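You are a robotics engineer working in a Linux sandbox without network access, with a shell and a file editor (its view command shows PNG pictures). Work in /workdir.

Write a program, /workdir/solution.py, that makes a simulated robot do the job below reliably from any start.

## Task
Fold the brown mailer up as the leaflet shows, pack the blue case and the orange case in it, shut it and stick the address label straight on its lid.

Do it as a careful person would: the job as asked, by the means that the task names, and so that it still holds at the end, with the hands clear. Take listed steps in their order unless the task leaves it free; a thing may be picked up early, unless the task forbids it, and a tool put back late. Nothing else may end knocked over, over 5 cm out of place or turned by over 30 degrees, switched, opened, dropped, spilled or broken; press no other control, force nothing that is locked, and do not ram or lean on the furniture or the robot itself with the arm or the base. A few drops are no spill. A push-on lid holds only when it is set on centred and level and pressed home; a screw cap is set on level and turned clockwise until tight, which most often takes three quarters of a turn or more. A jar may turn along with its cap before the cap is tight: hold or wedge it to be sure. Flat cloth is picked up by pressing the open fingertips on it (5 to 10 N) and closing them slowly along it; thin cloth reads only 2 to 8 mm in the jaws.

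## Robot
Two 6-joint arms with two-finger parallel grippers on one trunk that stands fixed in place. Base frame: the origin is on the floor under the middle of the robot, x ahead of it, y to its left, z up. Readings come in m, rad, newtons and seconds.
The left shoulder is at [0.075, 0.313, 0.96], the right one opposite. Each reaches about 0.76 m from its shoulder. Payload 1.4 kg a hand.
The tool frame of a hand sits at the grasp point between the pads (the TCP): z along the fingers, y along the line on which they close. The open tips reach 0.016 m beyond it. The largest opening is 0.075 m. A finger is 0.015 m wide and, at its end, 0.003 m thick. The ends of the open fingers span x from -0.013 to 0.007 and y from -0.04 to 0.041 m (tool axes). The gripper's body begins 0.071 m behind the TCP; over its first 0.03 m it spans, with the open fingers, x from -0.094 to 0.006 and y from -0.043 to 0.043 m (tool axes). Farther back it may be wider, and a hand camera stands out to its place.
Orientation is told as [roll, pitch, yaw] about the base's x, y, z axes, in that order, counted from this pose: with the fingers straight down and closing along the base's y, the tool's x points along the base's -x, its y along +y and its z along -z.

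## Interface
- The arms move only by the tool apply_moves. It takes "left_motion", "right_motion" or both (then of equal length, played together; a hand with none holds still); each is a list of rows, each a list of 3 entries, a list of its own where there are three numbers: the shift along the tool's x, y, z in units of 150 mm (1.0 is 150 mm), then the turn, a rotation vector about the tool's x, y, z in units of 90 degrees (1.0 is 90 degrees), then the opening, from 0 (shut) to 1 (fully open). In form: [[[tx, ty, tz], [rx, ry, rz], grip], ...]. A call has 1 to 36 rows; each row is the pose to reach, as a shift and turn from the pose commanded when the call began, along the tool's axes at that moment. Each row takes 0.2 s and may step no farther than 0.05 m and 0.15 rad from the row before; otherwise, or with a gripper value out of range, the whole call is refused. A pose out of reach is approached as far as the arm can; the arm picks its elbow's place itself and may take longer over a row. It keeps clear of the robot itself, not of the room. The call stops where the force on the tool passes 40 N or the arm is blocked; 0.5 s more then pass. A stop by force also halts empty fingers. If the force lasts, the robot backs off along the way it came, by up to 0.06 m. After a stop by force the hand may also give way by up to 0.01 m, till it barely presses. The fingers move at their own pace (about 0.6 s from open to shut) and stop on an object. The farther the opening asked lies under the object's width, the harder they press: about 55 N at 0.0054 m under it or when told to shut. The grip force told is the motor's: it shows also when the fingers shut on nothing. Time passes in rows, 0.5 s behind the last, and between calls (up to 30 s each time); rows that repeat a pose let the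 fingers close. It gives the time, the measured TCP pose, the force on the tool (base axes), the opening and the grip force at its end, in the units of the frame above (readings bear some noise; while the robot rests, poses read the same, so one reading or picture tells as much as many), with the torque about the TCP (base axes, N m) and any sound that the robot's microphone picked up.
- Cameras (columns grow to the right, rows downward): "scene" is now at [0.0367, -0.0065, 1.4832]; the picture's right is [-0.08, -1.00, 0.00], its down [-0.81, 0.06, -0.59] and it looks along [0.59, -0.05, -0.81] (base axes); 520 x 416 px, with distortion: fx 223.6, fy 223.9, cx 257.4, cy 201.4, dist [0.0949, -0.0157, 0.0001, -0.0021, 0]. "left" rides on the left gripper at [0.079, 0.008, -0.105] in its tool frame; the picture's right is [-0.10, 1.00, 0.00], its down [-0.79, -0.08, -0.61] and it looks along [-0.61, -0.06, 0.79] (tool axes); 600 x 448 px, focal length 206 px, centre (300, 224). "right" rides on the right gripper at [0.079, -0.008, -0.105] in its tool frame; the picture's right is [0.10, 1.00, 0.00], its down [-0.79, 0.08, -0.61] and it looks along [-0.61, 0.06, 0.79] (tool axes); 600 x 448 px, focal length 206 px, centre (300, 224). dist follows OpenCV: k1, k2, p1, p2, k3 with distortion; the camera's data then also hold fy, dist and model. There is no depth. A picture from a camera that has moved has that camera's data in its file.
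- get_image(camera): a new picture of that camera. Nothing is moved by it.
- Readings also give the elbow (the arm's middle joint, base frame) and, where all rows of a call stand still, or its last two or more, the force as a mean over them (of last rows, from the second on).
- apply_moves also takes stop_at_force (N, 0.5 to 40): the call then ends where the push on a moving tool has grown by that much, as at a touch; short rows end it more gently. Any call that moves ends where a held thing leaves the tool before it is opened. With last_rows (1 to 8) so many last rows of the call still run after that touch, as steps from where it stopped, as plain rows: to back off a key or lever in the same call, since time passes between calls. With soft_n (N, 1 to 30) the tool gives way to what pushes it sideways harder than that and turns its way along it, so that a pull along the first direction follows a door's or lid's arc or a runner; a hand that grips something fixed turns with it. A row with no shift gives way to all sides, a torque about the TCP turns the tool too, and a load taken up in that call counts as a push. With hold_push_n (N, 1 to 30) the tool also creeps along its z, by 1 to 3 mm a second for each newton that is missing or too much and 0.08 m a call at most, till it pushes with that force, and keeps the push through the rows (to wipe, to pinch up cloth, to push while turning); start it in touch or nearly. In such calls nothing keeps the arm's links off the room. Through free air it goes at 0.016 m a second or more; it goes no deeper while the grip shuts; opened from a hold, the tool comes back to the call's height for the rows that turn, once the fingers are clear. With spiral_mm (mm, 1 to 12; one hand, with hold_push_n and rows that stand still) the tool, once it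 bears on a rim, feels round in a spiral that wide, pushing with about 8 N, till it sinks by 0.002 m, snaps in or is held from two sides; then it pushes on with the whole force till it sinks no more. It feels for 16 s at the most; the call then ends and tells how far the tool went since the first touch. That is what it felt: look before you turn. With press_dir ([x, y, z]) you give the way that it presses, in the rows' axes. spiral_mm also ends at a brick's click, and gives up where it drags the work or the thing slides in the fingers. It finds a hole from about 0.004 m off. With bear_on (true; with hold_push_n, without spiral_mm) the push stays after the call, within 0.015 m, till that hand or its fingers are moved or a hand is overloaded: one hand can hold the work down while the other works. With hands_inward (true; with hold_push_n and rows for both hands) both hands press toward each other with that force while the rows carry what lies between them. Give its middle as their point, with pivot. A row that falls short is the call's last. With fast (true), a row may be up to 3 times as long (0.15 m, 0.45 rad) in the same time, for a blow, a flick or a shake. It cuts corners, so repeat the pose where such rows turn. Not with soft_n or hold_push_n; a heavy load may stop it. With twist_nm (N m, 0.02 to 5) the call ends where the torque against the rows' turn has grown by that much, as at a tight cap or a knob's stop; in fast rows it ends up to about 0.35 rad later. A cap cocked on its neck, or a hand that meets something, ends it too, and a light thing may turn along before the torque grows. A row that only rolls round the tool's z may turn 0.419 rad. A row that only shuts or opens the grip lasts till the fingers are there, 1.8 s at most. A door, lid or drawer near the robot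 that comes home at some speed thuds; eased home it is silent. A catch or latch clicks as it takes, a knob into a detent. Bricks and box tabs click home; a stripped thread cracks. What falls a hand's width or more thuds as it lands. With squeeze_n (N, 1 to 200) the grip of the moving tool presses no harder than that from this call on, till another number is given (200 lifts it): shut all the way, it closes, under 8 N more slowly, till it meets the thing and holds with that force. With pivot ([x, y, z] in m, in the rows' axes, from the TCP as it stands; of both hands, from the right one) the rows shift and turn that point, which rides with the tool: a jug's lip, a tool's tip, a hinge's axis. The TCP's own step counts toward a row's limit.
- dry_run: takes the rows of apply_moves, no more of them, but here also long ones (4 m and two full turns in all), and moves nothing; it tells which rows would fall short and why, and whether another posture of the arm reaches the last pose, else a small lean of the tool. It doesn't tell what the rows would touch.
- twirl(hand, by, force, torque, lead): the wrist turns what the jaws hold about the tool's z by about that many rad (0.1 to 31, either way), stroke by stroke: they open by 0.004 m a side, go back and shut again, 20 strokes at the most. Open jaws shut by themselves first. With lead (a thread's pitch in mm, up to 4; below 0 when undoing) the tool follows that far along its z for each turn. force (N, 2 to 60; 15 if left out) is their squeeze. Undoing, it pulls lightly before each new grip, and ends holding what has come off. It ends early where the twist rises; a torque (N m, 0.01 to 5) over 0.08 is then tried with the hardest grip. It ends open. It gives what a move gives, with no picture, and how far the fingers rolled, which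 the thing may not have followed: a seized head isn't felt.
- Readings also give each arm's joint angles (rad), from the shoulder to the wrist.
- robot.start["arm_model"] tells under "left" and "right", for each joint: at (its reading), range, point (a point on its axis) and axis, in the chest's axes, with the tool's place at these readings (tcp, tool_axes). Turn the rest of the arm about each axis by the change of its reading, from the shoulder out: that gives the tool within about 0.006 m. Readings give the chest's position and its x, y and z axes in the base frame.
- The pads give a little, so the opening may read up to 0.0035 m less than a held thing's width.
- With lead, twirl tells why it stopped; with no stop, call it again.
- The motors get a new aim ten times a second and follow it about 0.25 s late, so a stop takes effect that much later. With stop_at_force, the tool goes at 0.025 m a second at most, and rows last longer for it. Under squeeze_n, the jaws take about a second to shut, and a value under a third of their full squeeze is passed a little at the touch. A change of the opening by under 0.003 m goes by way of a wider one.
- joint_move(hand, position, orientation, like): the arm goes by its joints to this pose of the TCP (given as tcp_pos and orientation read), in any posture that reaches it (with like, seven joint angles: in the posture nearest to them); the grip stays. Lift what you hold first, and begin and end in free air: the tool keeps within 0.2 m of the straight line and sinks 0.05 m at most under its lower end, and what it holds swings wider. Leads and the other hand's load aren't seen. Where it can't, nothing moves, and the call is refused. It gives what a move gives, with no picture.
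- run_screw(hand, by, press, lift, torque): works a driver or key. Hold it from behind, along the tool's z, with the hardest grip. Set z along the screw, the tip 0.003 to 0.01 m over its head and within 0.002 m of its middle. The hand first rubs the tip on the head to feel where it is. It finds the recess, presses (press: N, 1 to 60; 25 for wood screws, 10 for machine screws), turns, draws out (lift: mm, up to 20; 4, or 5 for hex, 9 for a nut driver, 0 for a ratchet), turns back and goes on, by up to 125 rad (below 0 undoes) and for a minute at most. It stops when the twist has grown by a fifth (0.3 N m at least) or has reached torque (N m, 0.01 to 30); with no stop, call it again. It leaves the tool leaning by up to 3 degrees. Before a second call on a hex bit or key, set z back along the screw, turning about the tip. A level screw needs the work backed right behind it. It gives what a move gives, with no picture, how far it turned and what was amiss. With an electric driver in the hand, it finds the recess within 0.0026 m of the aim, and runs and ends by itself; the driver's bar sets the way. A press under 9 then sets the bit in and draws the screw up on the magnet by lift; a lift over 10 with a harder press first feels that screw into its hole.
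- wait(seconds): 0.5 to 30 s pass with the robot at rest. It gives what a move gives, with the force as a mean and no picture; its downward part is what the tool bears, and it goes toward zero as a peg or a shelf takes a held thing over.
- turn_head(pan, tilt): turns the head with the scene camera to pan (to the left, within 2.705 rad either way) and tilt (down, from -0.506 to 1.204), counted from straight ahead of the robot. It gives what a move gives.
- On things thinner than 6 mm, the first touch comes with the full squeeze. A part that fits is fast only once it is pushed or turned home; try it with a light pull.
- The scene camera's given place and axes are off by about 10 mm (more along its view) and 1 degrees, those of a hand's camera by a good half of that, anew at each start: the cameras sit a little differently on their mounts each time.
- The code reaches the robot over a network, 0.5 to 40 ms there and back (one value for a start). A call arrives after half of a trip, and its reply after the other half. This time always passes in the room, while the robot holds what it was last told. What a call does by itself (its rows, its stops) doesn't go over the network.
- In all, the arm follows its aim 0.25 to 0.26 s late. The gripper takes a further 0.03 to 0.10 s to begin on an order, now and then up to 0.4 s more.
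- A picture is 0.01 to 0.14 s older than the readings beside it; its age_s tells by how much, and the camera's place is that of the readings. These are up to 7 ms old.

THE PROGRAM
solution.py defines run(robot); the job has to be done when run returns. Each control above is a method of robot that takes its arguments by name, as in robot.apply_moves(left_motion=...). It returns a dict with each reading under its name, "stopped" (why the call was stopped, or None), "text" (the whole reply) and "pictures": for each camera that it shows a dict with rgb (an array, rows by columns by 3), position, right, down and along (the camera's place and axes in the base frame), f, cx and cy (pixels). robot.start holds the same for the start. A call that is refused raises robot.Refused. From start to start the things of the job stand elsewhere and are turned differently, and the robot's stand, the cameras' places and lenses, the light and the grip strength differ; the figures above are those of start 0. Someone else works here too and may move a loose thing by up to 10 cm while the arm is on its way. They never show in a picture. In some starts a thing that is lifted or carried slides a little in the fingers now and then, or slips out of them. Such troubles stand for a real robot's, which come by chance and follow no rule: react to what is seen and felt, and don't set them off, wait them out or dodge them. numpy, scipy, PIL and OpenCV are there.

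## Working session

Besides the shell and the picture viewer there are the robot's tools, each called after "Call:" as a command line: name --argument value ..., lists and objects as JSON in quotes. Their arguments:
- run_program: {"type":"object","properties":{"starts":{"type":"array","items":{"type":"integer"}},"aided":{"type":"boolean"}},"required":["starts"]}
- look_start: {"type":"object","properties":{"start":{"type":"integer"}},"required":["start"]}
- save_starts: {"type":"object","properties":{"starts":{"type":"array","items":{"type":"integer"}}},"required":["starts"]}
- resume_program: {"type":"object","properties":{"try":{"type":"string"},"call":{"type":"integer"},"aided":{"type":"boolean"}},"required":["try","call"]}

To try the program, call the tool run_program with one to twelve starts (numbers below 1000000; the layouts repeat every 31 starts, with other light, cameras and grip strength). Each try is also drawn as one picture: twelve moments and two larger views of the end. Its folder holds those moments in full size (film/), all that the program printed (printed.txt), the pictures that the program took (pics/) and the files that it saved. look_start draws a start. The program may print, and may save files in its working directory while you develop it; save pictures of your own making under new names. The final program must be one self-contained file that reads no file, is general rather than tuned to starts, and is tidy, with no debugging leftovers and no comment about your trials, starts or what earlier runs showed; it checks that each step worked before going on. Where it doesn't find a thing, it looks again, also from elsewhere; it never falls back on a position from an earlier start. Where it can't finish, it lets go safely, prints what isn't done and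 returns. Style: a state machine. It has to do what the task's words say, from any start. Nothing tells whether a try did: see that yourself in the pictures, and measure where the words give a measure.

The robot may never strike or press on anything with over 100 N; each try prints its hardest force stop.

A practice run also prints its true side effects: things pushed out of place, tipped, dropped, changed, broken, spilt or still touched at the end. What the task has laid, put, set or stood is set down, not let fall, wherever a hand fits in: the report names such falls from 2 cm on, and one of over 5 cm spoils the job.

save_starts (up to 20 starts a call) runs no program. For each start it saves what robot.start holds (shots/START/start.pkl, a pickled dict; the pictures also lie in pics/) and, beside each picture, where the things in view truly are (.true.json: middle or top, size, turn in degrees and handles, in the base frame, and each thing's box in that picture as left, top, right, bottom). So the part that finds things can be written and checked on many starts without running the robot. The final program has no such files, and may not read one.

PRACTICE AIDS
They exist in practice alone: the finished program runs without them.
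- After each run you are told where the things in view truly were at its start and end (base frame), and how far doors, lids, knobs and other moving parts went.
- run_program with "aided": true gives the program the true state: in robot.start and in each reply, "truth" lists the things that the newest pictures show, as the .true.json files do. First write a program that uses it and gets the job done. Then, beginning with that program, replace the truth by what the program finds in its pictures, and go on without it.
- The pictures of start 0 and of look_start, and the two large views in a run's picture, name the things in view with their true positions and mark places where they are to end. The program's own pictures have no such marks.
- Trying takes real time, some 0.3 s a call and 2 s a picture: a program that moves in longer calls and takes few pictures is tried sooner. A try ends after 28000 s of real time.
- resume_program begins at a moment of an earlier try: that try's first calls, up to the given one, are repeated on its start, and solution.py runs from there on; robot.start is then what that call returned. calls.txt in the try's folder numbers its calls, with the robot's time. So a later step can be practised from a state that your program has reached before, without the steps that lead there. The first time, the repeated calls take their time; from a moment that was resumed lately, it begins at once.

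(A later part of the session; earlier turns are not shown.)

```bash
cd /workdir; cat src/e_see.py
```

```text
# ---------------------------------------------------------------- finding things in pictures

# For each colour: a strong and a weak channel, and the logarithm of their ratio (per unit of the table's warmth, and beyond).
TINTS = {"card": (0, 2, 1, 0.12), "orange": (0, 1, 0.4, 0.33), "blue": (2, 0, -1, 0.38), "paper": (2, 0, -1, -0.15)}


class View:
    """A picture without its distortion, the place and axes of its camera, and what the arms hide in it."""

    def __init__(self, picture, p, R, warmth=None, arms=()):
        self.p, self.R, self.warmth = p, R, warmth
        self.focal = np.array([picture["f"], picture.get("fy", picture["f"])])
        self.centre = np.array([picture["cx"], picture["cy"]])
        self.rgb = np.float32(picture["rgb"])
        self.size = self.rgb.shape[1::-1]
        if "dist" in picture:
            K = np.array([[self.focal[0], 0, self.centre[0]], [0, self.focal[1], self.centre[1]], [0, 0, 1]])
            maps = cv2.initUndistortRectifyMap(K, np.array(picture["dist"], float), None, K, self.size, cv2.CV_32FC1)
            self.rgb = np.maximum(cv2.remap(self.rgb, *maps, cv2.INTER_CUBIC), 0)
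        self.open = np.float32(self.rgb.max(2) > 0)
        for ball in arms:
            depth = self.depth(ball[:3])
            if depth > ball[3] + 0.02:
                radius = (ball[3] + 0.002 + 0.012 * depth) * self.focal[0] * np.linalg.norm(ball[:3] - p) / depth ** 2
                cv2.circle(self.open, tuple(np.int32(self.project(ball[:3]))), int(radius + 1), 0, -1)

    def depth(self, points):
        return (points - self.p) @ self.R[:, 2]

    def project(self, points):
        own = (points - self.p) @ self.R
        return np.clip(own[..., :2] / np.maximum(own[..., 2:], 0.005) * self.focal + self.centre, -3000, 3000)

    @cached_property
    def colour(self):
        """How much more red than blue each pixel holds, how much green beside them, and how bright it is; as logarithms."""
        red, green, blue = cv2.split(np.log(cv2.GaussianBlur(self.rgb, (0, 0), 0.7) + 4))
        return red - blue, green - (red + blue) / 2, green

    @cached_property
    def table_light(self):
        return np.percentile(self.colour[2][abs(self.colour[0] - self.warmth) < 0.04], 70)

    def evidence(self, name):
        """For each pixel, how much it speaks for a thing of a colour."""
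        warmth, light = self.colour[0] - self.warmth, self.colour[2] - self.table_light
        if name == "card":
            return np.where((warmth > 0.12) & (warmth < 0.95), 1.0, -1.0)
        if name == "dark":
            return np.where((warmth < -0.22) & (light < -0.5), 1.0, -0.5)
        if name == "bright":
            return np.where((warmth < -0.08) & (light > -0.25), 1.0, -0.5)
        return np.where((self.tint(name) > 8) & (light > -1.7), 1.0, 0.0)

    def tint(self, name):
        """A picture that is above zero on things of a colour, and blends evenly across their edges."""
        channels = cv2.split(self.rgb + 4)
        if name == "bright":
            return (channels[1] - 0.65 * np.exp(self.table_light)) / 4
        strong, weak, share, beyond = TINTS[name]
        ratio = np.exp((share * self.warmth + beyond) / 2)
        return channels[strong] / ratio - channels[weak] * ratio

    def outline(self, thing):
        """A mask of what a thing would cover."""
        mask = np.zeros(self.size[::-1], np.uint8)
        for R, t, outline, thickness in thing.slabs():
            faces = np.vstack([outline + EZ * thickness / 2, outline - EZ * thickness / 2]) @ R.T + t
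            cv2.fillConvexPoly(mask, cv2.convexHull(np.int32(self.project(faces) * 16)), 1, cv2.LINE_8, 4)
        return mask


def sample(image, pixels):
    pixels = np.float32(pixels)
    rows = pixels.reshape(-1, pixels.shape[-2], 2)
    return cv2.remap(np.float32(image), rows[..., 0], rows[..., 1], cv2.INTER_LINEAR).reshape(pixels.shape[:-1])


def plan_grid(x, y, z, step):
    """Points of a level grid over two ranges."""
    X, Y = np.meshgrid(np.arange(*x, step), np.arange(*y, step), indexing="ij")
    return np.stack([X, Y, np.full_like(X, z)], -1)


def table_warmth(view):
    """The table's colour: the shade that is most common along with that of the card, which is a fixed step warmer."""
    pixels = view.project(plan_grid((0.25, 0.68), (-0.3, 0.35), TABLE, 0.004))
    warmth, _, light = (sample(channel, pixels) for channel in view.colour)
    warmth = warmth[(sample(view.open, pixels) > 0.99) & (light > 4.3)]
    shades = np.arange(-0.1, 0.45, 0.01)
    share = [np.mean(abs(warmth - w) < 0.03) * (np.mean(abs(warmth - w - 0.235) < 0.04) + 0.02) for w in shades]
    return float(np.median(warmth[abs(warmth - shades[np.argmax(share)]) < 0.05]))


def search(view, thing, evidence, turns, x, y, height=0.0, step=0.004):
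    """Try a thing at all places of two ranges and at some turns: the best one, and how well the evidence fills it."""
    reach = max(np.linalg.norm(outline @ R.T + t - thing.middle, axis=1).max() for R, t, outline, _ in thing.slabs()) + 0.03
    n = int(reach / step)
    grid = plan_grid((x[0] - n * step, x[1] + n * step), (y[0] - n * step, y[1] + n * step), TABLE + height, step)
    field = sample(evidence * view.open, view.project(grid))
    near = view.project(plan_grid((-n - 0.01, n), (-n - 0.01, n), 0, 1) * step + [thing["x"], thing["y"], TABLE + height])
    best = (-np.inf, thing, 0.0)
    for turn in turns:
        turned = thing.but(yaw=thing["yaw"] + turn)
        shape = sample(view.outline(turned), near)
        score = cv2.matchTemplate(field, shape, cv2.TM_CCORR)
        i, j = np.unravel_index(score.argmax(), score.shape)
        if score[i, j] > best[0]:
            best = score[i, j], turned.but(x=grid[i + n, j + n, 0], y=grid[i + n, j + n, 1]), score[i, j] / max(shape.sum(), 1)
    return best[1:]


def rim_of(thing, step=0.004):
    """Points along the rims of a thing's plates: the plate's number, the point and the way that the rim runs there."""
    rim = []
    for i, (_, _, outline, _) in enumerate(thing.slabs()):
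        for a, b in zip(outline, np.roll(outline, -1, 0)):
            n = int(np.linalg.norm(b - a) / step - 0.5)
            rim += [(i, *(a + (b - a) * (k + 1) / (n + 1)), *unit(b - a)) for k in range(n)]
    rim = np.array(rim)
    return np.int32(rim[:, 0]), rim[:, 1:4], rim[:, 4:]


def carried(slabs, index, points):
    """Points of plates, taken into the room."""
    R, t = (np.array([slab[k] for slab in slabs])[index] for k in (0, 1))
    return np.einsum("nij,nj->ni", R, points) + t


def skyline(view, thing, rim):
    """The rim points that a view should show against the background: plate, point, and the outward way in the picture."""
    slabs, (index, points, runs) = thing.slabs(), rim
    half = np.array([slab[3] / 2 for slab in slabs])[index, None] * EZ
    here, ahead, above = (view.project(carried(slabs, index, points + d)) for d in (0, runs * 1e-3, half))
    normal = (ahead - here)[:, ::-1] * [1, -1]
    length = np.linalg.norm(normal, axis=1)
    normal = np.vstack([normal, -normal]) / (np.tile(length, 2)[:, None] + 1e-9)
    index, length = np.tile(index, 2), np.tile(length, 2)
    points = np.tile(points, (2, 1)) + np.tile(half, (2, 1)) * np.sign(np.sum(np.tile(above - here, (2, 1)) * normal, 1))[:, None]
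    room = carried(slabs, index, points)
    probes = view.project(room)[:, None] + normal[:, None] * np.array([2.0, 3.5])[:, None]
    depth = view.depth(room)
    keep = (sample(view.outline(thing), probes).max(1) < 0.3) & (sample(view.open, probes).min(1) > 0.99)
    keep &= (depth > 0.04) & (length * depth > 0.25e-3 * view.focal[0])
    return index[keep], points[keep], normal[keep]


def edge_offsets(tint, view, pixels, normals, spans):
    """How far outward of some pixels a colour ends, and whether it does so clearly."""
    steps = np.arange(-int(spans.max()) - 4, int(spans.max()) + 4.1, 0.5)
    lines = pixels[:, None] + normals[:, None] * steps[:, None]
    profile, free = sample(tint, lines), sample(view.open, lines) > 0.99
    level = gaussian_filter1d(profile, 1.5)
    fall = -gaussian_filter1d(profile, 2.0, order=1)
    crossing = (np.roll(level, 4, 1) > 0) & (np.roll(level, -4, 1) < 0) & np.roll(free, 5, 1) & np.roll(free, -5, 1)
    peak = crossing & (fall >= np.roll(fall, 1, 1)) & (fall > np.roll(fall, -1, 1)) & (fall > 0.8) & (abs(steps) <= spans[:, None])
    k = np.clip(np.argmax(peak * np.sqrt(abs(fall)) * np.exp(-(steps / spans[:, None]) ** 2), 1), 1, len(steps) - 2)
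    rows = np.arange(len(k))
    a, b, c = fall[rows, k - 1], fall[rows, k], fall[rows, k + 1]
    return steps[k] + 0.25 * np.clip((a - c) / (a - 2 * b + c - 1e-9), -1, 1), peak[rows, k]


class Fit:
    """A thing laid onto its skyline in some views. free tells what may change in its state, and by about how much."""

    def __init__(self, thing, views, free, colour="card"):
        names, prior = list(free), np.array(list(free.values()), float)
        start, rim = np.array([thing[name] for name in names]), rim_of(thing)
        tints = [view.tint(colour) for view in views]
        shift, information = np.zeros(len(names)), np.eye(len(names))
        self.thing, self.count, self.share = thing, 0, 0.0
        for looseness in (1.0, 0.8, 0.55, 0.35, 0.2, 0.1, 0.05, 0.0):
            rows = self._measure(views, tints, rim, names, prior, looseness)
            if not rows:
                break
            slopes, offsets, found, spans, pixel = (np.concatenate(part) for part in zip(*rows))
            move = np.zeros(len(names))
            for tightness in (0.5, 0.35, 0.25, 0.2, 0.2):
                miss = offsets - slopes @ move
                weight = found / (1 + (miss / np.maximum(spans * tightness, np.maximum(0.7 * pixel, 1.2e-3))) ** 2) ** 2
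                weight = weight / np.maximum(spans * tightness, 0.003) ** 2
                information = slopes.T @ (slopes * weight[:, None]) + np.eye(len(names))
                move = np.linalg.solve(information, slopes.T @ (weight * offsets) - shift)
            shift = shift + move
            self.thing = thing.but(dict(zip(names, start + shift * prior)))
            agrees = found & (abs(offsets - slopes @ move) < np.maximum(pixel, 0.002))
            self.count, self.share = int(agrees.sum()), float(agrees.mean())
        self.spread = dict(zip(names, np.sqrt(np.diag(np.linalg.inv(information))) * prior))

    def _measure(self, views, tints, rim, names, prior, looseness):
        """For each skyline point, in metres across the view: how it moves with the state and where the edge is seen."""
        thing, rows = self.thing, []
        nudged = [thing.but({name: thing[name] + 0.01 * size}).slabs() for name, size in zip(names, prior)]
        for view, tint in zip(views, tints):
            index, points, normals = skyline(view, thing, rim)
            if len(index):
                room = carried(thing.slabs(), index, points)
                pixels, pixel = view.project(room), view.depth(room) / view.focal[0]
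                slopes = np.array([np.sum((view.project(carried(slabs, index, points)) - pixels) * normals, 1) for slabs in nudged]).T * 100
                spans = np.minimum(np.maximum(2.5, 0.003 / pixel) + 2 * looseness * np.linalg.norm(slopes, axis=1), 45)
                offsets, found = edge_offsets(tint, view, pixels, normals, spans)
                rows.append((slopes * pixel[:, None], offsets * pixel, found, spans * pixel, pixel))
        return rows


def fingertips(rgb):
    """The pixels of the two open fingertips in a hand's picture, if they stand against an even, bright ground."""
    grey = rgb.mean(2)
    top, left = 150, 190
    part = grey[top:250, left:410]
    dark, bright = np.percentile(part, 5), np.percentile(part[:60], 60)
    mask = cv2.morphologyEx(np.uint8(part < dark + 0.42 * (bright - dark)), cv2.MORPH_OPEN, np.ones((3, 3), np.uint8))
    labels, tips = cv2.connectedComponents(mask)[1], []
    for columns in (slice(15, 80), slice(145, 205)):
        found = labels[-1, columns][labels[-1, columns] > 0]
        if not len(found):
            return None
        ys, xs = np.nonzero(labels == np.bincount(found).argmax())
        if ys.min() < 8:
            return None
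        u, v = int(round(xs[ys <= ys.min() + 1].mean())) + left, ys.min() + top
        patch = grey[v - 6:v + 7, u - 11:u + 12]
        ground = np.r_[patch[1:4, 5:-5].ravel(), patch[3:8, 3:6].ravel(), patch[3:8, -6:-3].ravel()]
        contrast = np.median(ground) - np.percentile(grey[v + 6:v + 12, u - 5:u + 6], 25)
        if ground.std() >= 0.1 * contrast:
            return None
        cover = np.clip((np.median(ground) - patch[:, 4:-4]) / contrast, -0.2, 1)
        width, solid = cover.sum(1), np.clip(cover - 0.15, 0, 1)
        k = np.argmax(width > 2)
        row = k - (width[k] - 2) / (width[k] - width[k - 1])
        tips.append([u + np.interp(row + 2, np.arange(13), solid @ np.arange(-7, 8) / (solid.sum(1) + 1e-9)), v - 6 + row])
    return np.array(tips)


class Bench:
    """The table as the scene camera sees it: its near edge, and how far points are from whatever else stands on it."""
    X, Y, STEP = (0.08, 0.98), (-0.8, 0.85), 0.005

    def __init__(self, view, things):
        warmth, green, light = view.colour
        bare = (abs(warmth - view.warmth) < 0.075) & (light > view.table_light - 0.7)
        bare &= abs(green - np.median(green[bare])) < 0.05
        grid = plan_grid(self.X, self.Y, TABLE, self.STEP)
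        x, y = grid[..., 0], grid[..., 1]
        wide = cv2.morphologyEx(np.uint8(sample(bare, view.project(grid)) > 0.5), cv2.MORPH_OPEN, np.ones((5, 5), np.uint8))
        columns = wide.sum(0) > 12
        self.edge = np.median(x[wide.argmax(0), 0][columns & (y[0] < 0.5)]) + 0.008
        on_table = (x > self.edge + 0.012) & (y > y[0][columns].min() + 0.02)
        for thing in things:
            bare |= cv2.dilate(view.outline(thing), np.ones((9, 9), np.uint8)) > 0
        taken = on_table & (sample(bare, view.project(grid)) < 0.5)
        _, labels, stats, _ = cv2.connectedComponentsWithStats(np.uint8(taken))
        taken &= stats[labels, cv2.CC_STAT_AREA] > 5
        self.levels = []
        for height, probes in ((0.018, ()), (0.095, (0.015, 0.03, 0.045)), (0.27, (0.07, 0.1, 0.13, 0.16))):
            for z in probes:
                taken &= sample(~bare * view.open, view.project(grid + EZ * z)) > 0.5
            taken &= (x > self.edge + 0.36) | (height < 0.1)
            self.levels.append((height, cv2.distanceTransform(np.uint8(~taken), cv2.DIST_L2, 5).clip(0, 200) * self.STEP))

    def distance(self, points):
        rows, columns = self.levels[0][1].shape
        i = np.clip(np.int32((points[:, 0] - self.X[0]) / self.STEP + 0.5), 0, rows - 1)
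        j = np.clip(np.int32((points[:, 1] - self.Y[0]) / self.STEP + 0.5), 0, columns - 1)
        return np.min([np.hypot(field[i, j], np.maximum(points[:, 2] - TABLE - height, 0)) for height, field in self.levels], 0)
```

```bash
cd /workdir; cat src/f_cell.py src/g_poses.py
```

```text
# ---------------------------------------------------------------- the robot at its table

CASES = ("blue", "orange")
FINGER_ENDS = np.array([[0.005, -0.039, TIP], [0.005, 0.039, TIP]])
SHIFT_PER_WRIST_OFFSET = np.array([0.19, 0, -0.04])
LOOSE = {"x": 0.006, "y": 0.006, "yaw": 3}
ADRIFT = {"x": 0.008, "y": 0.008, "z": 0.012, "yaw": 2, "roll": 3, "pitch": 3}


def lean(tilt, toward):
    """The way that the fingers point when the wrist leans by some degrees toward an azimuth."""
    return rot_z(toward * DEG) @ rot_y(tilt * DEG) @ -EZ


def leanings(tilts, step=20):
    """Tool axes of many kinds, each with how far it leans."""
    return [(tilt, aim(lean(tilt, toward), rot_z(camera * DEG)[:, 0])) for tilt in tilts
            for toward in (range(0, 360, step) if tilt else [0]) for camera in range(0, 360, step)]


def camera_of(picture):
    return np.array(picture["position"], float), np.array([picture["right"], picture["down"], picture["along"]], float).T


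class Cell(Rig):
    """The robot together with what it knows of the things on its table."""

    def __init__(self, robot):
        super().__init__(robot)
        self.mailer = self.bench = self.feeder = self.label = self.scene_camera = None
        self.cases, self.warmth, self.lens = {}, {}, {}
        for hand in HANDS:
            (p, R), (at, axes) = self[hand].read, camera_of(robot.start["pictures"][hand])
            self.lens[hand] = R.T @ (at - p), R.T @ axes

    # ------------------------------------------------------------ going places

    def obstacles(self, but=()):
        things = self.cases | {"feeder": self.feeder, "bench": self.bench}
        return {name: thing for name, thing in things.items() if thing is not None and name not in but}

    def space(self, hand, mailer=None, other=None, but=()):
        return Space(self[hand], self.obstacles(but), None if "mailer" in but else mailer or self.mailer,
                     None if "other arm" in but else other or self[OTHER[hand]].now)

    def run(self, hand, *ways, **options):
        """Lead one hand through waypoints that nothing should stop it on."""
        self.run_both({hand: list(ways)}, **options)

    def run_both(self, paths, **options):
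        if not self.move(paths, **options):
            raise Trouble("a move was stopped: %s" % (self.reply["stopped"] or "out of reach"))

    def go(self, hand, way, margin=0.02, **space):
        """Take a hand to a waypoint through free air."""
        self.run(hand, *self.space(hand, **space).route(self[hand].goal, way, margin), step=0.045, turn=0.14)

    def park(self, *hands):
        for hand in hands or HANDS:
            if np.linalg.norm(self[hand].goal.p - PARK[hand].p) > 0.01:
                self.go(hand, PARK[hand])

    # ------------------------------------------------------------ looking

    def camera_at(self, hand, p, R):
        """Where a hand's camera is when its tool is at a pose."""
        arm, (at, axes) = self[hand], self.lens[hand]
        return p + R @ (arm.mount_p + arm.mount_R @ at), R @ arm.mount_R @ axes

    def look(self, camera="scene"):
        reply = self.robot.get_image(camera=camera)
        picture = reply["pictures"][camera]
        if camera == "scene":
            p, R = self.scene_camera or camera_of(picture)
        else:
            p, R = self.camera_at(camera, *self[camera].pose)
        view = View(picture, p, R, self.warmth.get(camera), np.vstack([arm_balls(h, self[h].now) for h in HANDS]))
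        if view.warmth is None:
            view.warmth = self.warmth[camera] = table_warmth(view)
        dev_view(self, camera, view, reply)  #DEV
        return view

    def find_blank(self, view, free):
        """Look for the flat blank anywhere on the table."""
        rough, _ = search(view, Mailer(x=0.42), view.evidence("card"), range(0, 360, 6), (0.15, 0.7), (-0.35, 0.4), step=0.005)
        return Fit(rough, [view], free)

    def find_case(self, name, view, x=(0.15, 0.78), y=(-0.35, 0.55)):
        start = Case(x=np.mean(x), y=np.mean(y))
        rough, filled = search(view, start, view.evidence(name), range(0, 180, 12), x, y, height=0.012, step=0.003)
        fit = Fit(rough, [view], {"x": 0.004, "y": 0.004, "yaw": 8}, name)
        note("case", name, "filled %.2f" % filled, fit)  #DEV
        return fit.thing if filled > 0.15 and fit.count > 12 and fit.share > 0.28 else None

    def find_label(self, view):
        """The white label on the dark feeder, from which it stands out toward the robot."""
        feeder, filled = search(view, Feeder(x=0.5, y=-0.3), view.evidence("dark"), range(0, 90, 10),
                                (self.bench.edge + 0.07, 0.78), (-0.5, 0.1), height=0.05)
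        rough, bright = search(view, Label(x=feeder["x"], y=feeder["y"], z=0.075), view.evidence("bright"), range(-175, 0, 10),
                               (feeder["x"] - 0.07, feeder["x"]), (feeder["y"] - 0.06, feeder["y"] + 0.06), height=0.075, step=0.003)
        fit = Fit(rough, [view], {"x": 0.004, "y": 0.004, "yaw": 6}, "bright")
        note("label filled %.2f %.2f" % (filled, bright), fit)  #DEV
        if filled < 0.05 or bright < 0.25 or fit.share < 0.5:
            raise Trouble("the label isn't to be seen")
        self.set_label(fit.thing)

    def set_label(self, label):
        x, y, _ = label.at(0, 48, 0)
        self.label, self.feeder = label, Feeder(x=x, y=y, yaw=label["yaw"])

    def survey(self, view):
        """Find the cases, the label with its feeder and the rest of what stands on the table."""
        for name in CASES:
            self.cases[name] = self.find_case(name, view)
        self.bench = Bench(view, [])
        self.find_label(view)
        things = [thing for thing in (self.mailer, self.feeder, self.label, *self.cases.values()) if thing]
        self.bench = Bench(view, things)

    # ------------------------------------------------------------ learning where the hands and cameras truly are

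    def sighting_poses(self, hand, count):
        """Postures as different as can be from which a hand's camera sees much of the blank."""
        space, random = self.space(hand, other=PARK[OTHER[hand]]), np.random.default_rng(1)
        rim, poses = carried(self.mailer.slabs(), *rim_of(self.mailer, 0.03)[:2]), []
        for _ in range(6000):
            tip = self.mailer.at(0, 40, 0) + random.uniform([-0.17, -0.12, 0.07], [0.12, 0.3, 0.17]) * [1, SIDE[hand], 1]
            way = at_tip(tip, aim(lean(random.uniform(0, 70), random.uniform(0, 360)), random.normal(size=3) * [1, 1, 0]), 1.0)
            at, axes = self.camera_at(hand, way.p, way.R)
            x, y, z = ((rim - at) @ axes).T
            seen = (z > 0.08) & (z < 0.4) & (abs(x) < 1.3 * z) & (y > -z) & (y < 0.25 * abs(x) - 0.1 * z)
            if seen.mean() > 0.5 and space.gap(way) > 0.04:
                poses.append(way)
                if len(poses) == 8 * count:
                    break
        if len(poses) < count:
            raise Trouble("the %s hand finds too few places to look at the blank from" % hand)
        joints = np.array([joints_for(hand, way.p, way.R) for way in poses]) * [1.5, 1, 1, 1, 1.5, 0.7]
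        apart = np.linalg.norm(joints[:, None] - joints, axis=2)
        chosen, tour = [apart.sum(1).argmin()], []
        while len(chosen) < count:
            chosen.append(apart[chosen].min(0).argmax())
        while chosen:
            tour.append(min(chosen, key=lambda k: apart[tour[-1], k] if tour else 0))
            chosen.remove(tour[-1])
        return [poses[k] for k in tour]

    def sight_blank(self, view):
        """The pose of a view's camera in the blank's own frame, or None if the blank isn't well seen."""
        m = self.mailer
        rough, _ = search(view, m, view.evidence("card"), range(-9, 10, 3), (m["x"] - 0.08, m["x"] + 0.08),
                          (m["y"] - 0.08, m["y"] + 0.08), step=0.005)
        for start in (m, rough):
            fit = Fit(start, [view], ADRIFT)
            fit = Fit(fit.thing, [view], {name: size / 2 for name, size in ADRIFT.items()})
            if fit.count > 90 and fit.share > 0.8:
                return fit.thing.own(view.p) / 1000, fit.thing.R.T @ view.R

    def calibrate(self, count=11):
        """Work out the errors of the joints and of the cameras' mounts from many pictures of the flat blank."""
        shots, tips = [], {h: [] for h in HANDS}
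        first = self.sight_blank(self.look())
        for hand in HANDS:
            for way in self.sighting_poses(hand, count):
                self.go(hand, way, margin=0.035)
                view = self.look(hand)
                shots.append([hand, sagged(hand, joints_for(hand, *self[hand].read)), view, None])
                ends = fingertips(view.rgb)
                if ends is not None:
                    tips[hand].append((ends - view.centre) / view.focal)
            self.park(hand)
        last = self.sight_blank(self.look())
        if not first or not last or np.linalg.norm(first[0] - last[0]) > 0.012:
            raise Trouble("the blank didn't lie still while it was looked at")
        for _ in range(3):
            for shot in shots:
                hand, q, view, sighting = shot
                view.p, view.R = self.camera_by_joints(hand, q)
                shot[3] = sighting or self.sight_blank(view)
            self.solve_errors([(hand, q, *sighting) for hand, q, _, sighting in shots if sighting], tips)
            if all(shot[3] for shot in shots):
                break
        note("sightings", [sum(1 for shot in shots if shot[0] == h and shot[3]) for h in HANDS], [len(tips[h]) for h in HANDS])  #DEV
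        if any(not tips[h] or sum(1 for shot in shots if shot[0] == h and shot[3]) < 6 for h in HANDS):
            raise Trouble("the hands' cameras saw too little")
        self.scene_camera = self.mailer.at(*last[0] * 1000), self.mailer.R @ last[1]

    def camera_by_joints(self, hand, q):
        p, R = chain(hand, q + self[hand].offsets)[:2]
        return self.camera_at(hand, p + self[hand].shift, R)

    def solve_errors(self, sightings, tips):
        """Fit the blank's place and each arm's joint offsets, shift and camera mount to the sightings and the fingertips."""
        def adopt(values):
            for arm, v in zip(self.arms.values(), values[3:].reshape(2, 15)):
                arm.offsets, arm.shift = v[:6], v[6:9] + v[3] * SHIFT_PER_WRIST_OFFSET
                arm.mount_p, arm.mount_R = v[9:12], rot(v[12:])
            self.mailer = self.mailer.but(x=values[0], y=values[1], yaw=values[2])

        def misses(values):
            adopt(values)
            out = [(values - usual) / spread]
            for hand, q, at, axes in sightings:
                p, R = self.camera_by_joints(hand, q)
                turn = rotvec(R @ (self.mailer.R @ axes).T)
                out += [(p - self.mailer.at(*at * 1000) + np.cross(turn, -EZ * at[2])) / 0.001, turn / (0.3 * DEG)]
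            for hand in HANDS:
                if tips[hand]:
                    p, R = self.camera_at(hand, np.zeros(3), np.eye(3))
                    ends = (FINGER_ENDS - p) @ R
                    out.append((ends[:, :2] / ends[:, 2:] - np.median(tips[hand], 0)).ravel() / 0.0015)
            return np.concatenate(out)

        usual = np.r_[self.mailer["x"], self.mailer["y"], self.mailer["yaw"], np.tile(np.r_[USUAL_OFFSETS, USUAL_SHIFT, np.zeros(6)], 2)]
        spread = np.r_[0.03, 0.03, 3, np.tile([0.008, 0.008, 0.012, 0.05, 0.03, 0.04] + [0.004] * 3 + [0.008] * 3 + [0.012] * 3, 2)]
        solution = least_squares(misses, usual, x_scale=spread, loss="soft_l1", f_scale=1.5, max_nfev=20)
        adopt(solution.x)
        note("solved rms %.2f" % np.sqrt(np.mean(solution.fun ** 2)), *[(np.degrees(a.offsets), a.shift * 1e3) for a in self.arms.values()])  #DEV
        for arm in self.arms.values():
            arm.goal = Way(*arm.pose, arm.goal.grip)


# ---------------------------------------------------------------- waypoints on the mailer (degrees and millimetres)

FRONT_GRASP = (42, 22, 33)
SIDE_SWING = {"left": 25, "right": 28}


def heading(azimuth, rise, swing=0, camera=1):
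    """Tool axes with one pad above the other: the wrist lies toward an azimuth, raised, then swung toward the camera's side."""
    return rot_z(azimuth * DEG) @ aim(lean(90 - rise, 0), EY * camera) @ rot_y(-swing * DEG)


def across(hand, forward, outward):
    """Tool axes with the jaws across the front and back of the box, leaning to its front and to the hand's own side."""
    s = -SIDE[hand]
    return rot_x(forward * DEG) @ rot_y(s * outward * DEG) @ aim(-EZ, s * EX)


def astride(hand, outward, forward):
    """Tool axes with the jaws across a side wall, leaning to the hand's own side and to the front."""
    return rot_y(-SIDE[hand] * outward * DEG) @ rot_x(forward * DEG) @ aim(-EZ, -EY)


def finger_toward(R, way):
    return np.sign(R[:, 1] @ way)


def turned(way, point, vector, shift=(0, 0, 0)):
    Q = rot(vector)
    return Way(point + Q @ (way.p - point) + shift, Q @ way.R, way.grip, way.push)


def side_folds(hand, outer, rolled):
    """The folds of a side: its outer wall, and the two creases that roll the inner wall over it."""
    return {hand + " outer": outer, hand + " top": rolled / 2, hand + " inner": rolled / 2}


def side_done(hand):
    return side_folds(hand, 90, 180) | {hand + " front ear": 89, hand + " back ear": 89, "back": 83}


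def end_way(m, lift, r, tilt, grip, above=0, inward=0, up=0, down=0):
    """The left hand's lower fingertip at the end of the flat left side, which is lifted by an angle."""
    along, normal = rot_y(lift * DEG) @ -EX, rot_y(lift * DEG) @ EZ
    R = m.R @ heading(180, 90 - tilt)
    return at_tip(m.at(*[-FLOOR_X, -24, 1.5] + along * r + normal * above), R, grip, finger_toward(R, -EZ),
                  m.way(*normal * up - along * inward - EZ * down))


def lifted_way(m):
    """The left hand holding the end of the left side so high that the front wall stands out into the air."""
    return at_tip(m.at(-187, -20, 100), m.R @ rot_x(-22 * DEG) @ heading(180, 5), push=(0, 0, 0.3))


def hanging(m):
    """The blank as it hangs from that hand, with its flap on the table."""
    x, y, _ = m.at(5, 2, 0)
    return m.but(x=x, y=y, z=0.069, yaw=m["yaw"] - 3, roll=8, pitch=-18)


def handover_way(m, lifted, grip):
    """The right hand round the front wall of the hanging blank."""
    x, r, swing = FRONT_GRASP
    return at_tip(lifted.on("front", x, -FLOOR_Y - r)[0], m.R @ heading(-95, 27, swing + 2), grip)


def front_way(m, grasp, push=(0, 0)):
    """The right hand on the front wall, wherever the folds put that. The push is to the back and up."""
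    x, r, swing = grasp
    point, Q = m.on("front", x, -FLOOR_Y - r)
    return at_tip(point, Q @ heading(-90, 0, swing), push=m.way(0, *push))


def spun(m, to, t):
    """The mailer part of the way to another place, turning about the middle of its back crease."""
    return m.placed((0, FLOOR_Y), m.at(0, FLOOR_Y, 0) * (1 - t) + to.at(0, FLOOR_Y, 0) * t, m["yaw"] + (to["yaw"] - m["yaw"]) * t)


def side_way(m, hand, outer, rolled, tilt, r=38, y=-8, off=6, above=0, grip=0, press=0, pull=(0, 0)):
    """A fingertip on the outside of a side's inner wall, r from its crease. The pull is outward and up."""
    s = -SIDE[hand]
    point, Q = m.but(side_folds(hand, outer, rolled)).on(hand + " inner", s * (145 + r), y, -off)
    R = m.R @ astride(hand, tilt, SIDE_SWING[hand])
    return at_tip(point + EZ * above / 1000, R, grip, finger_toward(R, m.R @ rot_y(s * tilt * DEG) @ EX * -s),
                  Q[:, 2] * press + m.way(s * pull[0], 0, pull[1]))


def side_grip(m, hand, grip=0, down=0):
    """The jaws round a finished side wall."""
    return at_tip(m.at(-SIDE[hand] * 80, 0, 14), m.R @ astride(hand, 0, 25), grip, push=-EZ * down)


def case_grip(case, grip):
    """The jaws round a case, leaning along it so that they can go down into the box with it."""
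    return at_tip(case.at(0, 0, 8), case.R @ astride("left", 0, 25), grip)


def flap_grip(m, hand, tilt, r, grip, push=(0, 0)):
    """The jaws round the tuck flap, r from its crease. The push is to the back and up."""
    return at_tip(m.on("flap", -SIDE[hand] * 25, FLAP_Y + r)[0], m.R @ across(hand, tilt, 30), grip, push=m.way(0, *push))


def flap_press(m, tilt, grip, off=2, press=0, down=0):
    """The left hand's front fingertip on the outside of the tuck flap."""
    point, Q = m.on("flap", -12, FLAP_Y + 37, -off)
    R = m.R @ across("left", tilt, 35)
    return at_tip(point, R, grip, finger_toward(R, m.way(0, -1, 0)), Q[:, 2] * press - EZ * down)


def flap_span(m, tilt, r, down, forward=0):
    """The left hand's front fingertip on the tuck flap and its other one on the lid, which keeps the flap bent."""
    point, (crease, Q) = m.on("flap", -12, FLAP_Y + r, 0)[0], m.on("lid", -12, FLAP_Y, 0)
    R = m.R @ across("left", tilt, 35)
    front = finger_toward(R, m.way(0, -1, 0))
    gap = (crease - point) @ Q[:, 2] / (-front * R[:, 1] @ Q[:, 2])
    return at_tip(point, R, gap / OPENING, front, m.way(0, -forward, -down))


def lid_press(m, off=0, press=0):
    """The right hand's closed fingertips on the lid."""
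    point, Q = m.on("lid", 45, LID_Y + 75, -off)
    return at_tip(point, m.R @ across("right", 0, 40), push=Q[:, 2] * press)


def label_way(thing, x, y, z, grip, rise=25, down=0):
    """The right hand as it holds the label, in the label's own frame or in the box's."""
    return at_tip(thing.at(x, y, z), thing.R @ heading(-90, rise), grip, push=-EZ * down)


def wipe_way(m, x, y, z, down=0):
    return at_tip(m.at(x, y, z), m.R @ aim(lean(30, 160), -EX), push=-EZ * down)
```

```bash
cd /workdir; cat src/h_layout.py src/i_skills.py
```

```text
# ---------------------------------------------------------------- choosing where on the table each piece of work is done

WALLS_UP = {"front": 90, "back": 75}
BOXED = side_done("left") | side_done("right") | {"front": 82}
WINGS_IN = {"left wing": 95, "right wing": 95}
SHUT = BOXED | WINGS_IN | {"front": 88, "back": 90, "lid": 90, "flap": 90}
LABEL_X = 18
BLANK_MIDDLE = np.array([0.0, 40.0])


def scoop_scenes(m):
    for r, tilt in ((123, 10), (124, 42), (98, 62)):
        yield m, {"left": end_way(m, 0, r, tilt, 0.3, above=-1)}


def handover_scenes(m):
    way = handover_way(m, hanging(m), 0.9)
    yield hanging(m), {"left": lifted_way(m), "right": way}
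    yield hanging(m), {"left": lifted_way(m).back(0.04, 0.6), "right": way.back(0.06)}


def raising_scenes(m):
    for plate, front in ((20, 8), (50, 3), (84, 2)):
        yield m.but(plate=plate, front=front), {"right": front_way(m.but(plate=plate, front=front), FRONT_GRASP)}


def creasing_scenes(m):
    for plate in (84, 115, 145):
        yield m.but(plate=plate), {"right": front_way(m.but(plate=plate), FRONT_GRASP)}
    for turn in (25, 50):
        yield spun(m, m.but(yaw=m["yaw"] + turn), 1).but(plate=80), {}


def side_scenes(m, hand):
    m = m.but(WALLS_UP | (side_done("left") if hand == "right" else {}))
    holder = {"right": front_way(m, FRONT_GRASP)} if hand == "left" else {"left": side_grip(m, "left")}
    yield m, holder | {hand: side_way(m, hand, 0, 0, 60, r=78, above=20)}
    for outer, rolled, tilt, grip in ((50, 0, 42, 0), (92, 30, 5, 0), (92, 95, 0, 0.8), (92, 180, 0, 0.2)):
        yield m.but(side_folds(hand, outer, rolled)), {hand: side_way(m, hand, outer, rolled, tilt, grip=grip)}
    if hand == "left":
        yield m.but(front=8, plate=40), {"right": front_way(m.but(front=8, plate=40), FRONT_GRASP)}


def closing_scenes(m):
    m = m.but(BOXED)
    for hand in HANDS:
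        yield m, {hand: flap_grip(m.but(flap=10), hand, 25, 14, 0.8).back(0.05)}
    yield m, {"right": flap_grip(m.but(lid=-24, flap=118), "right", 85, 12, 0)}
    yield m, {"left": flap_press(m.but(flap=60), 5, 1, off=25)}
    yield m, {"left": flap_span(m.but(back=90, lid=73, flap=104), 20, 26, 0), "right": lid_press(m.but(lid=84))}
    for x in (-30, 30):
        yield m, {"left": case_grip(Case(x=m.at(x, 0, 0)[0], y=m.at(x, 0, 0)[1], yaw=m["yaw"]), 0.7)}
    yield m, {"right": label_way(m, LABEL_X, -40, 68, 0.16), "left": wipe_way(m, LABEL_X, 30, 58)}


# For each piece of work: where the mailer best lies for it (x, y, yaw), and some moments of it.
STATIONS = {
    "scoop": ((0.43, 0.08, -70), scoop_scenes),
    "handover": ((0.445, 0.11, -58), handover_scenes),
    "raising": ((0.425, 0.08, -66), raising_scenes),
    "creasing": ((0.385, 0.153, -150), creasing_scenes),
    "left": ((0.432, 0.05, -78), lambda m: side_scenes(m, "left")),
    "right": ((0.44, 0.12, -85), lambda m: side_scenes(m, "right")),
    "closing": ((0.4, 0.06, -90), closing_scenes)}


def rim_points(thing, step=0.02):
    slabs = thing.slabs()
    corners = [outline @ R.T + t for R, t, outline, _ in slabs]
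    return np.vstack(corners + [carried(slabs, *rim_of(thing, step)[:2])])


BLANK_RIM = rim_points(Mailer(), 0.03) - [0, 0, TABLE]


def blank_between(a, b, t):
    """The flat blank part of the way between two places, turning about its middle."""
    return a.placed(BLANK_MIDDLE, a.at(*BLANK_MIDDLE, 0) * (1 - t) + b.at(*BLANK_MIDDLE, 0) * t, a["yaw"] + (b["yaw"] - a["yaw"]) * t)


def strokes_between(a, b):
    """The places at which the strokes end that slide the blank from one place to another."""
    n = max(abs(b["yaw"] - a["yaw"]) / 52, np.linalg.norm(b.at(*BLANK_MIDDLE, 0) - a.at(*BLANK_MIDDLE, 0)) / 0.17)
    return [blank_between(a, b, k / np.ceil(n)) for k in range(1, int(np.ceil(n)) + 1)] if n > 0.02 else []


def swept(places):
    """The blank's rim all along its way through some places."""
    steps = [blank_between(a, b, t) for a, b in zip(places, places[1:]) for t in (0.2, 0.4, 0.6, 0.8, 1)]
    return [BLANK_RIM @ m.R.T + m.middle for m in steps]


class Layout(Cell):
    """The robot with a plan of its table."""

    def __init__(self, robot):
        super().__init__(robot)
        self.stations = {}

    def scene_gaps(self, scenes, but=()):
        """The room that the mailer and the arms have in some scenes: to other things, to the joints' stops and on the table."""
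        things = self.obstacles(but)
        for m, ways in scenes:
            for hand, way in ways.items():
                yield 0.012 + 0.15 * self[hand].joint_margin(way) if self[hand].joint_margin(way) > 0 else self[hand].joint_margin(way)
                yield Space(self[hand], things).gap(way, ("table", "joints"))
                if way.tip[2] < TABLE + 0.012 and hand == "left":
                    yield way.tip[0] - self.bench.edge
            rim = rim_points(m, 0.04)
            yield min(thing.distance(rim).min() for thing in things.values())
            yield min(m.at(x, -FLOOR_Y, 0)[0] for x in (-FLOOR_X, FLOOR_X)) - self.bench.edge + 0.025 + m["z"] + m["plate"]

    def choose_station(self, name, but=()):
        (x, y, yaw), scenes = STATIONS[name]
        options = [(0.06 * np.hypot(dx, 0.6 * dy) + 1.5e-4 * abs(turn), Mailer(x=x + dx, y=y + dy, yaw=yaw + turn))
                   for dx in np.arange(-0.04, 0.081, 0.01) for dy in np.arange(-0.06, 0.141, 0.02) for turn in range(-15, 16, 5)]
        self.stations[name], room = best_of(options, lambda m: self.scene_gaps(scenes(m), but), 0.022)
        note("station", name, self.stations[name], "room %.0f" % (room * 1000))  #DEV

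    def slide_path(self, but=()):
        """The places through which the blank slides to the first station in few strokes and clear of everything."""
        start, goal, things = self.mailer, self.stations["scoop"], self.obstacles(but).values()
        options, short = [], wrap(goal["yaw"] - start["yaw"], 360)
        for turn in [short] + [short - 360 * np.sign(short)] * (abs(short) > 120):
            end = goal.but(yaw=start["yaw"] + turn)
            stops = [[]] + [[start.placed(BLANK_MIDDLE, (x, y), start["yaw"] + turn * t) for t in shares]
                            for x in np.arange(0.37, 0.55, 0.035) for y in np.arange(-0.04, 0.22, 0.035) for shares in ((0.2,), (0.5,), (0, 1))]
            for places in ([start, *between, end] for between in stops):
                path = [start] + [m for a, b in zip(places, places[1:]) for m in strokes_between(a, b)]
                length = sum(np.linalg.norm(b.at(*BLANK_MIDDLE, 0) - a.at(*BLANK_MIDDLE, 0)) for a, b in zip(path, path[1:]))
                options.append((0.003 * len(path) + 0.02 * length, path))

        def gaps(path):
            yield min(m.at(*BLANK_MIDDLE, 0)[0] for m in path[1:] or path) - self.bench.edge - 0.05
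            for k, rim in enumerate(swept(path)):
                yield min(thing.distance(rim).min() for thing in things) + (0.008 if k == 0 else 0)

        path, room = best_of(options, gaps, 0.02)
        note("slide path", *path[1:], "room %.0f" % (room * 1000))  #DEV
        return path

    def work_balls(self):
        """Balls that fill what the mailer and the hands will sweep near the table."""
        parts = [np.c_[rim, np.zeros(len(rim))] for rim in swept(self.slide_path(but=CASES))]
        for name, (_, scenes) in STATIONS.items():
            for m, ways in scenes(self.stations[name]):
                rim = rim_points(m)
                parts += [np.c_[rim, np.zeros(len(rim))]] + [arm_balls(hand, way) for hand, way in ways.items()]
        balls = np.vstack(parts)
        return balls[balls[:, 2] - balls[:, 3] < TABLE + 0.05]

    def case_room(self, name, case, mailer):
        """The room that the left hand has for taking up a case from the end that it leans to."""
        space = self.space("left", mailer, but=(name, "other arm"))
        ways = [case_grip(case, 0.9).but(EZ * up) for up in (0, 0.05)]
        flat = [panel for panel, (R, t) in space.frames.items() if R[2, 2] > 0.99 and t[2] < TABLE + 0.004]
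        return min(space.gap(way, ["table"] + flat) for way in ways)

    def parking_place(self, name, balls):
        """A place for a case that is out of the way, and from which it can be packed later."""
        case, box, rim = self.cases[name], self.stations["closing"].but(BOXED), rim_points(self.mailer)
        others = self.obstacles([name]).values()
        options = [(0.01 * np.hypot(x - case["x"], y - case["y"]) + 3e-5 * abs(yaw + 90), Case(x=x, y=y, yaw=yaw))
                   for x in np.arange(self.bench.edge + 0.04, 0.68, 0.015) for y in np.arange(0.1, 0.56, 0.015) for yaw in (-150, -120, -90, -60, -35)]

        def gaps(place):
            yield (place.distance(balls[:, :3]) - balls[:, 3]).min()
            yield place.distance(rim).min()
            corners = rim_points(place)
            yield min(thing.distance(corners - EZ * 0.006).min() for thing in others) + 0.005
            yield corners[:, 0].min() - self.bench.edge + 0.015
            yield self.case_room(name, place, box) + 0.008
            yield self.case_room(name, place, self.mailer) + 0.008

        place, room = best_of(options, gaps, 0.025)
        note("parking", name, place, "room %.0f" % (room * 1000))  #DEV
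        return place, room


# ---------------------------------------------------------------- small skills that the steps share

class Moved(Trouble):
    """A thing isn't where it was a moment ago."""


def apart(a, b):
    """About how far the rim of a thing is from where it was."""
    return np.linalg.norm(a.middle - b.middle) + 0.1 * abs(wrap(a["yaw"] - b["yaw"], 360)) * DEG


class Skills(Layout):
    def fold(self, changes=None, **more):
        self.mailer = self.mailer.but(changes, **more)

    def measure(self, free=None, cameras=("scene",)):
        """Lay the mailer as it is believed to be onto new pictures, and keep the result if it fits them."""
        views = [self.look(camera) for camera in cameras]
        fit = Fit(self.mailer, views, LOOSE | (free or {}))
        if fit.share < 0.7:
            m = self.mailer
            rough, _ = search(views[0], m, views[0].evidence("card"), range(-40, 41, 5), (m["x"] - 0.13, m["x"] + 0.13), (m["y"] - 0.13, m["y"] + 0.13))
            fit = max(fit, Fit(rough, views, LOOSE | (free or {})), key=lambda fit: fit.count)
        dev_fit(self, fit, free)  #DEV
        if fit.share < 0.5 or fit.count < 25:
            raise Trouble("the mailer doesn't look as it should")
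        self.mailer = fit.thing
        return self.mailer

    def confirm(self, free=None):
        """Make sure that the mailer has stayed in its place while the hands came near."""
        before = self.mailer
        if apart(self.measure(free), before) > 0.012:
            raise Moved("the mailer has been moved")
        return self.mailer

    def best_axes(self, hand, scenes, touching, usual, tilts):
        """Axes for a closed hand whose tip is to follow some points: (mailer, point, way of the other hand) for each moment."""
        spaces = [self.space(hand, m, other) for m, _, other in scenes]

        def gaps(R):
            ways = [at_tip(point, R) for _, point, _ in scenes]
            for way in ways:
                yield 0.2 * self[hand].joint_margin(way)
            for space, way in zip(spaces, ways):
                yield min(gap + 0.014 * (name in touching) for name, gap in space.gaps(way).items())

        R, room = best_of([(0.003 * np.linalg.norm(R - usual), R) for _, R in leanings(tilts)], gaps, 0.012)
        note("axes", hand, touching[0], "room %.0f off %.0f" % (room * 1000, np.linalg.norm(rotvec(usual.T @ R)) / DEG))  #DEV
        if room < -0.004:
            raise Trouble("the %s hand has no room at the %s" % (hand, touching[0]))
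        return R

    def press_on(self, way, hand, force):
        """Come down on a waypoint gently from just above it, and bear on it."""
        self.run(hand, way.but(EZ * 0.01), way.but(EZ * 0.004), way, way.but(push=-2 * EZ), way.but(push=-force * EZ), step=0.008, ramp=3)

    def ease(self, hand):
        """Take the push off a hand; gives its waypoint."""
        way = self[hand].goal.but(push=(0, 0, 0))
        self.run(hand, way, ramp=5)
        return way

    def lift_off(self, hand, height=0.03):
        self.run(hand, self.ease(hand).but(EZ * height))

    def let_go(self, hand, grip, distance):
        way = self.ease(hand)
        self.run(hand, way.but(grip=grip), rest=1, squeeze_n=200)
        self.run(hand, way.back(distance, grip))

    def shut(self, hand, squeeze=200, way=None):
        """Close the jaws; gives the millimetres that are left between them."""
        self.run(hand, (way or self[hand].goal).but(grip=0), rest=2, squeeze_n=squeeze)
        return self[hand].gap * 1000

    def follow(self, hand, steps, limit):
        """Lead a hand through (waypoint, panel axes) pairs, adding up to a limit the force that its lag shows to be missing."""
        extra = np.zeros(3)
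        for way, Q in steps:
            self.run(hand, way.but(push=way.push + Q @ extra), step=0.015)
            extra += 0.7 * Q.T @ self[hand].stiffness(way) @ (way.tip - self[hand].tip())
            extra *= min(1, limit / np.linalg.norm(extra))

    def overbend(self, hand, panel, spot, top, force, usual, tilts, other_states=()):
        """Push a small panel round its crease with the closed fingertips, far enough for it to stay upright."""
        m = self.mailer

        def on(angle, m=m):
            return m.but({panel: angle}).on(panel, *spot, -4.5)

        angles = (-30, 0, 35, 70, 105, 135, top)
        scenes = [(state.but({panel: max(a, 0)}), on(a, state)[0], None) for state in (m, *other_states) for a in angles]
        R = self.best_axes(hand, scenes, (panel,), m.R @ usual, tilts)

        def way(angle, share=0.0):
            point, Q = on(angle)
            return at_tip(point, R, push=Q[:, 2] * force * share)

        self.go(hand, way(-33))
        self.run(hand, way(-5), way(12, 0.8), way(30, 1), step=0.012)
        self.follow(hand, [(way(a, 1), on(a)[1]) for a in (60, 90, 120, 140, top, top)], limit=2)
        self.wait(2)
        self.run(hand, way(130, 0.4), way(100), way(70), way(70).back(0.03), step=0.015)
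        self.fold({panel: 90})

    def take_side(self, hand, down=12):
        way = side_grip(self.mailer, hand, 0.45)
        self.go(hand, way.back(0.075))
        self.run(hand, way, step=0.02)
        if not 5 < self.shut(hand, 50) < 16:
            raise Trouble("the %s hand didn't get hold of the side wall" % hand)
        self.run(hand, way.but(grip=0, push=-down * EZ), ramp=5)

    def carry_box(self, to):
        """Set the box down elsewhere with the left hand, which holds its side."""
        start, end = side_grip(self.mailer, "left"), side_grip(to, "left")
        self.run("left", start, start.but(EZ * 0.012), end.but(EZ * 0.012), end, end.but(push=-4 * EZ), ramp=5, step=0.02)
        self.fold(x=to["x"], y=to["y"], yaw=to["yaw"])

    # ------------------------------------------------------------ the cases

    def spot_case(self, name):
        """Find a case with the scene camera, and failing that with the left hand's from above the table."""
        case = self.find_case(name, self.look())
        if case is None:
            self.park()
            case = self.find_case(name, self.look())
        for x, y in ((0.35, 0.3), (0.45, 0.1)):
            if case is None:
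                self.go("left", Way([x, y, 1.0], DOWN @ rot_y(-0.5), 1.0))
                case = self.find_case(name, self.look("left"))
        if case is None:
            raise Trouble("the %s case isn't to be seen" % name)
        self.cases[name] = case

    def facing(self, name, case):
        """A case named from the end at which the left hand has more room, and that room."""
        ends = [case.but(yaw=case["yaw"] + turn) for turn in (0, 180)]
        return max(((end, self.case_room(name, end, self.mailer)) for end in ends), key=lambda pair: pair[1])

    def check_case(self, name, case):
        """See from close by where a case lies exactly."""
        seen = self.find_case(name, self.look("left"), (case["x"] - 0.03, case["x"] + 0.03), (case["y"] - 0.03, case["y"] + 0.03))
        if seen:
            seen = seen.but(yaw=case["yaw"] + wrap(seen["yaw"] - case["yaw"], 180))
        if not seen or apart(seen, case) > 0.025:
            raise Moved("the %s case has been moved" % name)
        self.cases[name] = seen
        return seen

    def pull_case(self, name):
        """Draw a case that is hard to take hold of to a better place, with both fingertips on its top."""
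        case, space = self.cases[name], self.space("left", but=(name, "other arm"))
        home = np.degrees(np.arctan2(*(shoulder("left") - case.middle)[1::-1]))
        things, rim = self.obstacles([name]).values(), rim_points(self.mailer, 0.01)

        def way(place, R, up=0.0, push=(0, 0, 0)):
            return at_tip(place.at(0, 0, 17) + EZ * up, rot_z((place["yaw"] - case["yaw"]) * DEG) @ R, 0.42, push=push)

        def gaps(option):
            R, place = option
            yield space.gap(way(case, R)) - 0.002
            yield space.gap(way(place, R)) - 0.002
            for step in (case.toward(place, t) for t in (0.4, 0.7, 1)):
                yield min(step.distance(rim).min(), *(thing.distance(rim_points(step) - EZ * 0.006).min() for thing in things)) + 0.004
            yield place["x"] - self.bench.edge - 0.035
            yield self.facing(name, place)[1] - 0.004

        axes = [(1e-4 * tilt, aim(lean(tilt, home + side), rot_z((home + side) * DEG)[:, 0])) for tilt in (25, 40, 55) for side in (0, -30, 30)]
        places = [(0.03 * far + 5e-5 * (abs(turn) + abs(side)), case.but(x=case["x"] + far * np.cos((home + side) * DEG), y=case["y"] + far * np.sin((home + side) * DEG), yaw=case["yaw"] + turn))
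                  for far in (0.03, 0.06, 0.09, 0.13, 0.17) for side in (0, -35, 35, -70, 70) for turn in (0, -30, 30)]
        (R, place), room = best_of([(a + b, (R, place)) for a, R in axes for b, place in places], gaps, 0.01)
        note("pull", name, case, place, "room %.0f" % (room * 1000))  #DEV
        if room < -0.004:
            raise Trouble("the %s case is out of reach" % name)
        self.go("left", way(case, R, 0.04))
        seen = self.check_case(name, case)
        case, place = seen, place.but(yaw=seen["yaw"] + place["yaw"] - case["yaw"])
        self.press_on(way(case, R), "left", 6)
        drag = 2.7 * unit(place.middle - case.middle) - 6 * EZ
        self.run("left", *[way(case.toward(place, t), R, push=drag) for t in np.linspace(0, 1, 6)], step=0.015, rest=1)
        self.run("left", way(place, R, push=-6 * EZ), way(place, R), way(place, R, 0.05))
        self.cases[name] = place
        self.cases[name] = self.find_case(name, self.look("left"), (place["x"] - 0.06, place["x"] + 0.06), (place["y"] - 0.06, place["y"] + 0.06)) or place

    def take_case(self, name):
        """Close the left hand on a case; gives the case as it lies in the grip."""
        for _ in range(3):
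            case, room = self.facing(name, self.cases[name])
            if room > 0.004:
                break
            self.pull_case(name)
        self.go("left", case_grip(case, 0.9).but(EZ * 0.05))
        case = self.check_case(name, case)
        self.run("left", case_grip(case, 0.9), step=0.015)
        if not 38 < self.shut("left", 35) < 48:
            self.run("left", case_grip(case, 1.0), rest=1, squeeze_n=200)
            self.run("left", case_grip(case, 1.0).but(EZ * 0.06))
            raise Moved("the left hand missed the %s case" % name)
        del self.cases[name]
        return case

    def move_case(self, name, place):
        case = self.take_case(name)
        start, end = (case_grip(c, 0).but(EZ * 0.028) for c in (case, place))
        self.run("left", start, *self.space("left").line(start, end), step=0.03)
        self.run("left", end.but(-EZ * 0.022), case_grip(place, 0).but(push=-1.5 * EZ), step=0.01, rest=1)
        self.run("left", case_grip(place, 0.9), rest=1, squeeze_n=200)
        self.run("left", case_grip(place, 0.9).but(EZ * 0.05))
        self.cases[name] = place

    # ------------------------------------------------------------ sliding the flat blank

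    def slide_stroke(self, to, force=6):
        """Slide the blank to another place under one fingertip of each hand."""
        m = self.mailer
        spots = [(x * s, y) for s in (1, -1) for x, y in ((110, 0), (110, 30), (110, -30), (170, 0), (100, -75), (55, -75), (100, 75),
                                                          (50, 130), (50, 175), (95, 160), (40, 222), (55, 0))] + [(0, -70), (0, 222), (0, 150)]

        def way(hand, spot, t, z=3, down=0, drag=0):
            here, ahead = (blank_between(m, to, k).at(*spot, z) for k in (t, t + 0.01))
            return at_tip(here, aim(lean(20, SIDE[hand] * 135), -EX), push=down * (drag * unit(ahead - here + 1e-9) - EZ))

        def room(hand, spot):
            space, ways = self.space(hand, but=("mailer", "other arm")), [way(hand, spot, t) for t in (0, 0.5, 1)]
            return min(min(space.gap(w, ["table"]), w.tip[0] - self.bench.edge - 0.005) for w in ways)

        def spread(pair):
            return min(0.28, *((way("left", pair[0], t).p - way("right", pair[1], t).p)[1] for t in (0, 0.5, 1)))

        usable = [[spot for spot in spots if room(hand, spot) > 0.012] for hand in HANDS]
        pair = max(((a, b) for a in usable[0] for b in usable[1]), key=spread, default=None)
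        if pair is None or spread(pair) < 0.1:
            raise Trouble("the hands find no places on the blank to slide it by")
        chosen = dict(zip(HANDS, pair))
        for hand in sorted(HANDS, key=lambda h: SIDE[h] * (self[h].goal.p - way(h, chosen[h], 0).p)[1]):
            self.go(hand, way(hand, chosen[hand], 0, 35))
        m = self.confirm()
        n = int(max(np.linalg.norm(way(h, chosen[h], 1).p - way(h, chosen[h], 0).p) for h in HANDS) / 0.014) + 2
        self.run_both({h: [way(h, s, 0, 18), way(h, s, 0, 8), way(h, s, 0), way(h, s, 0, down=force)] for h, s in chosen.items()}, step=0.012)
        self.run_both({h: [way(h, s, t, down=force, drag=0.62) for t in np.linspace(0, 1, n)] for h, s in chosen.items()}, rest=1)
        self.run_both({h: [way(h, s, 1, down=force), way(h, s, 1), way(h, s, 1, 40)] for h, s in chosen.items()}, ramp=3)
        self.mailer = to
        self.measure({"x": 0.01, "y": 0.01, "yaw": 5})
```

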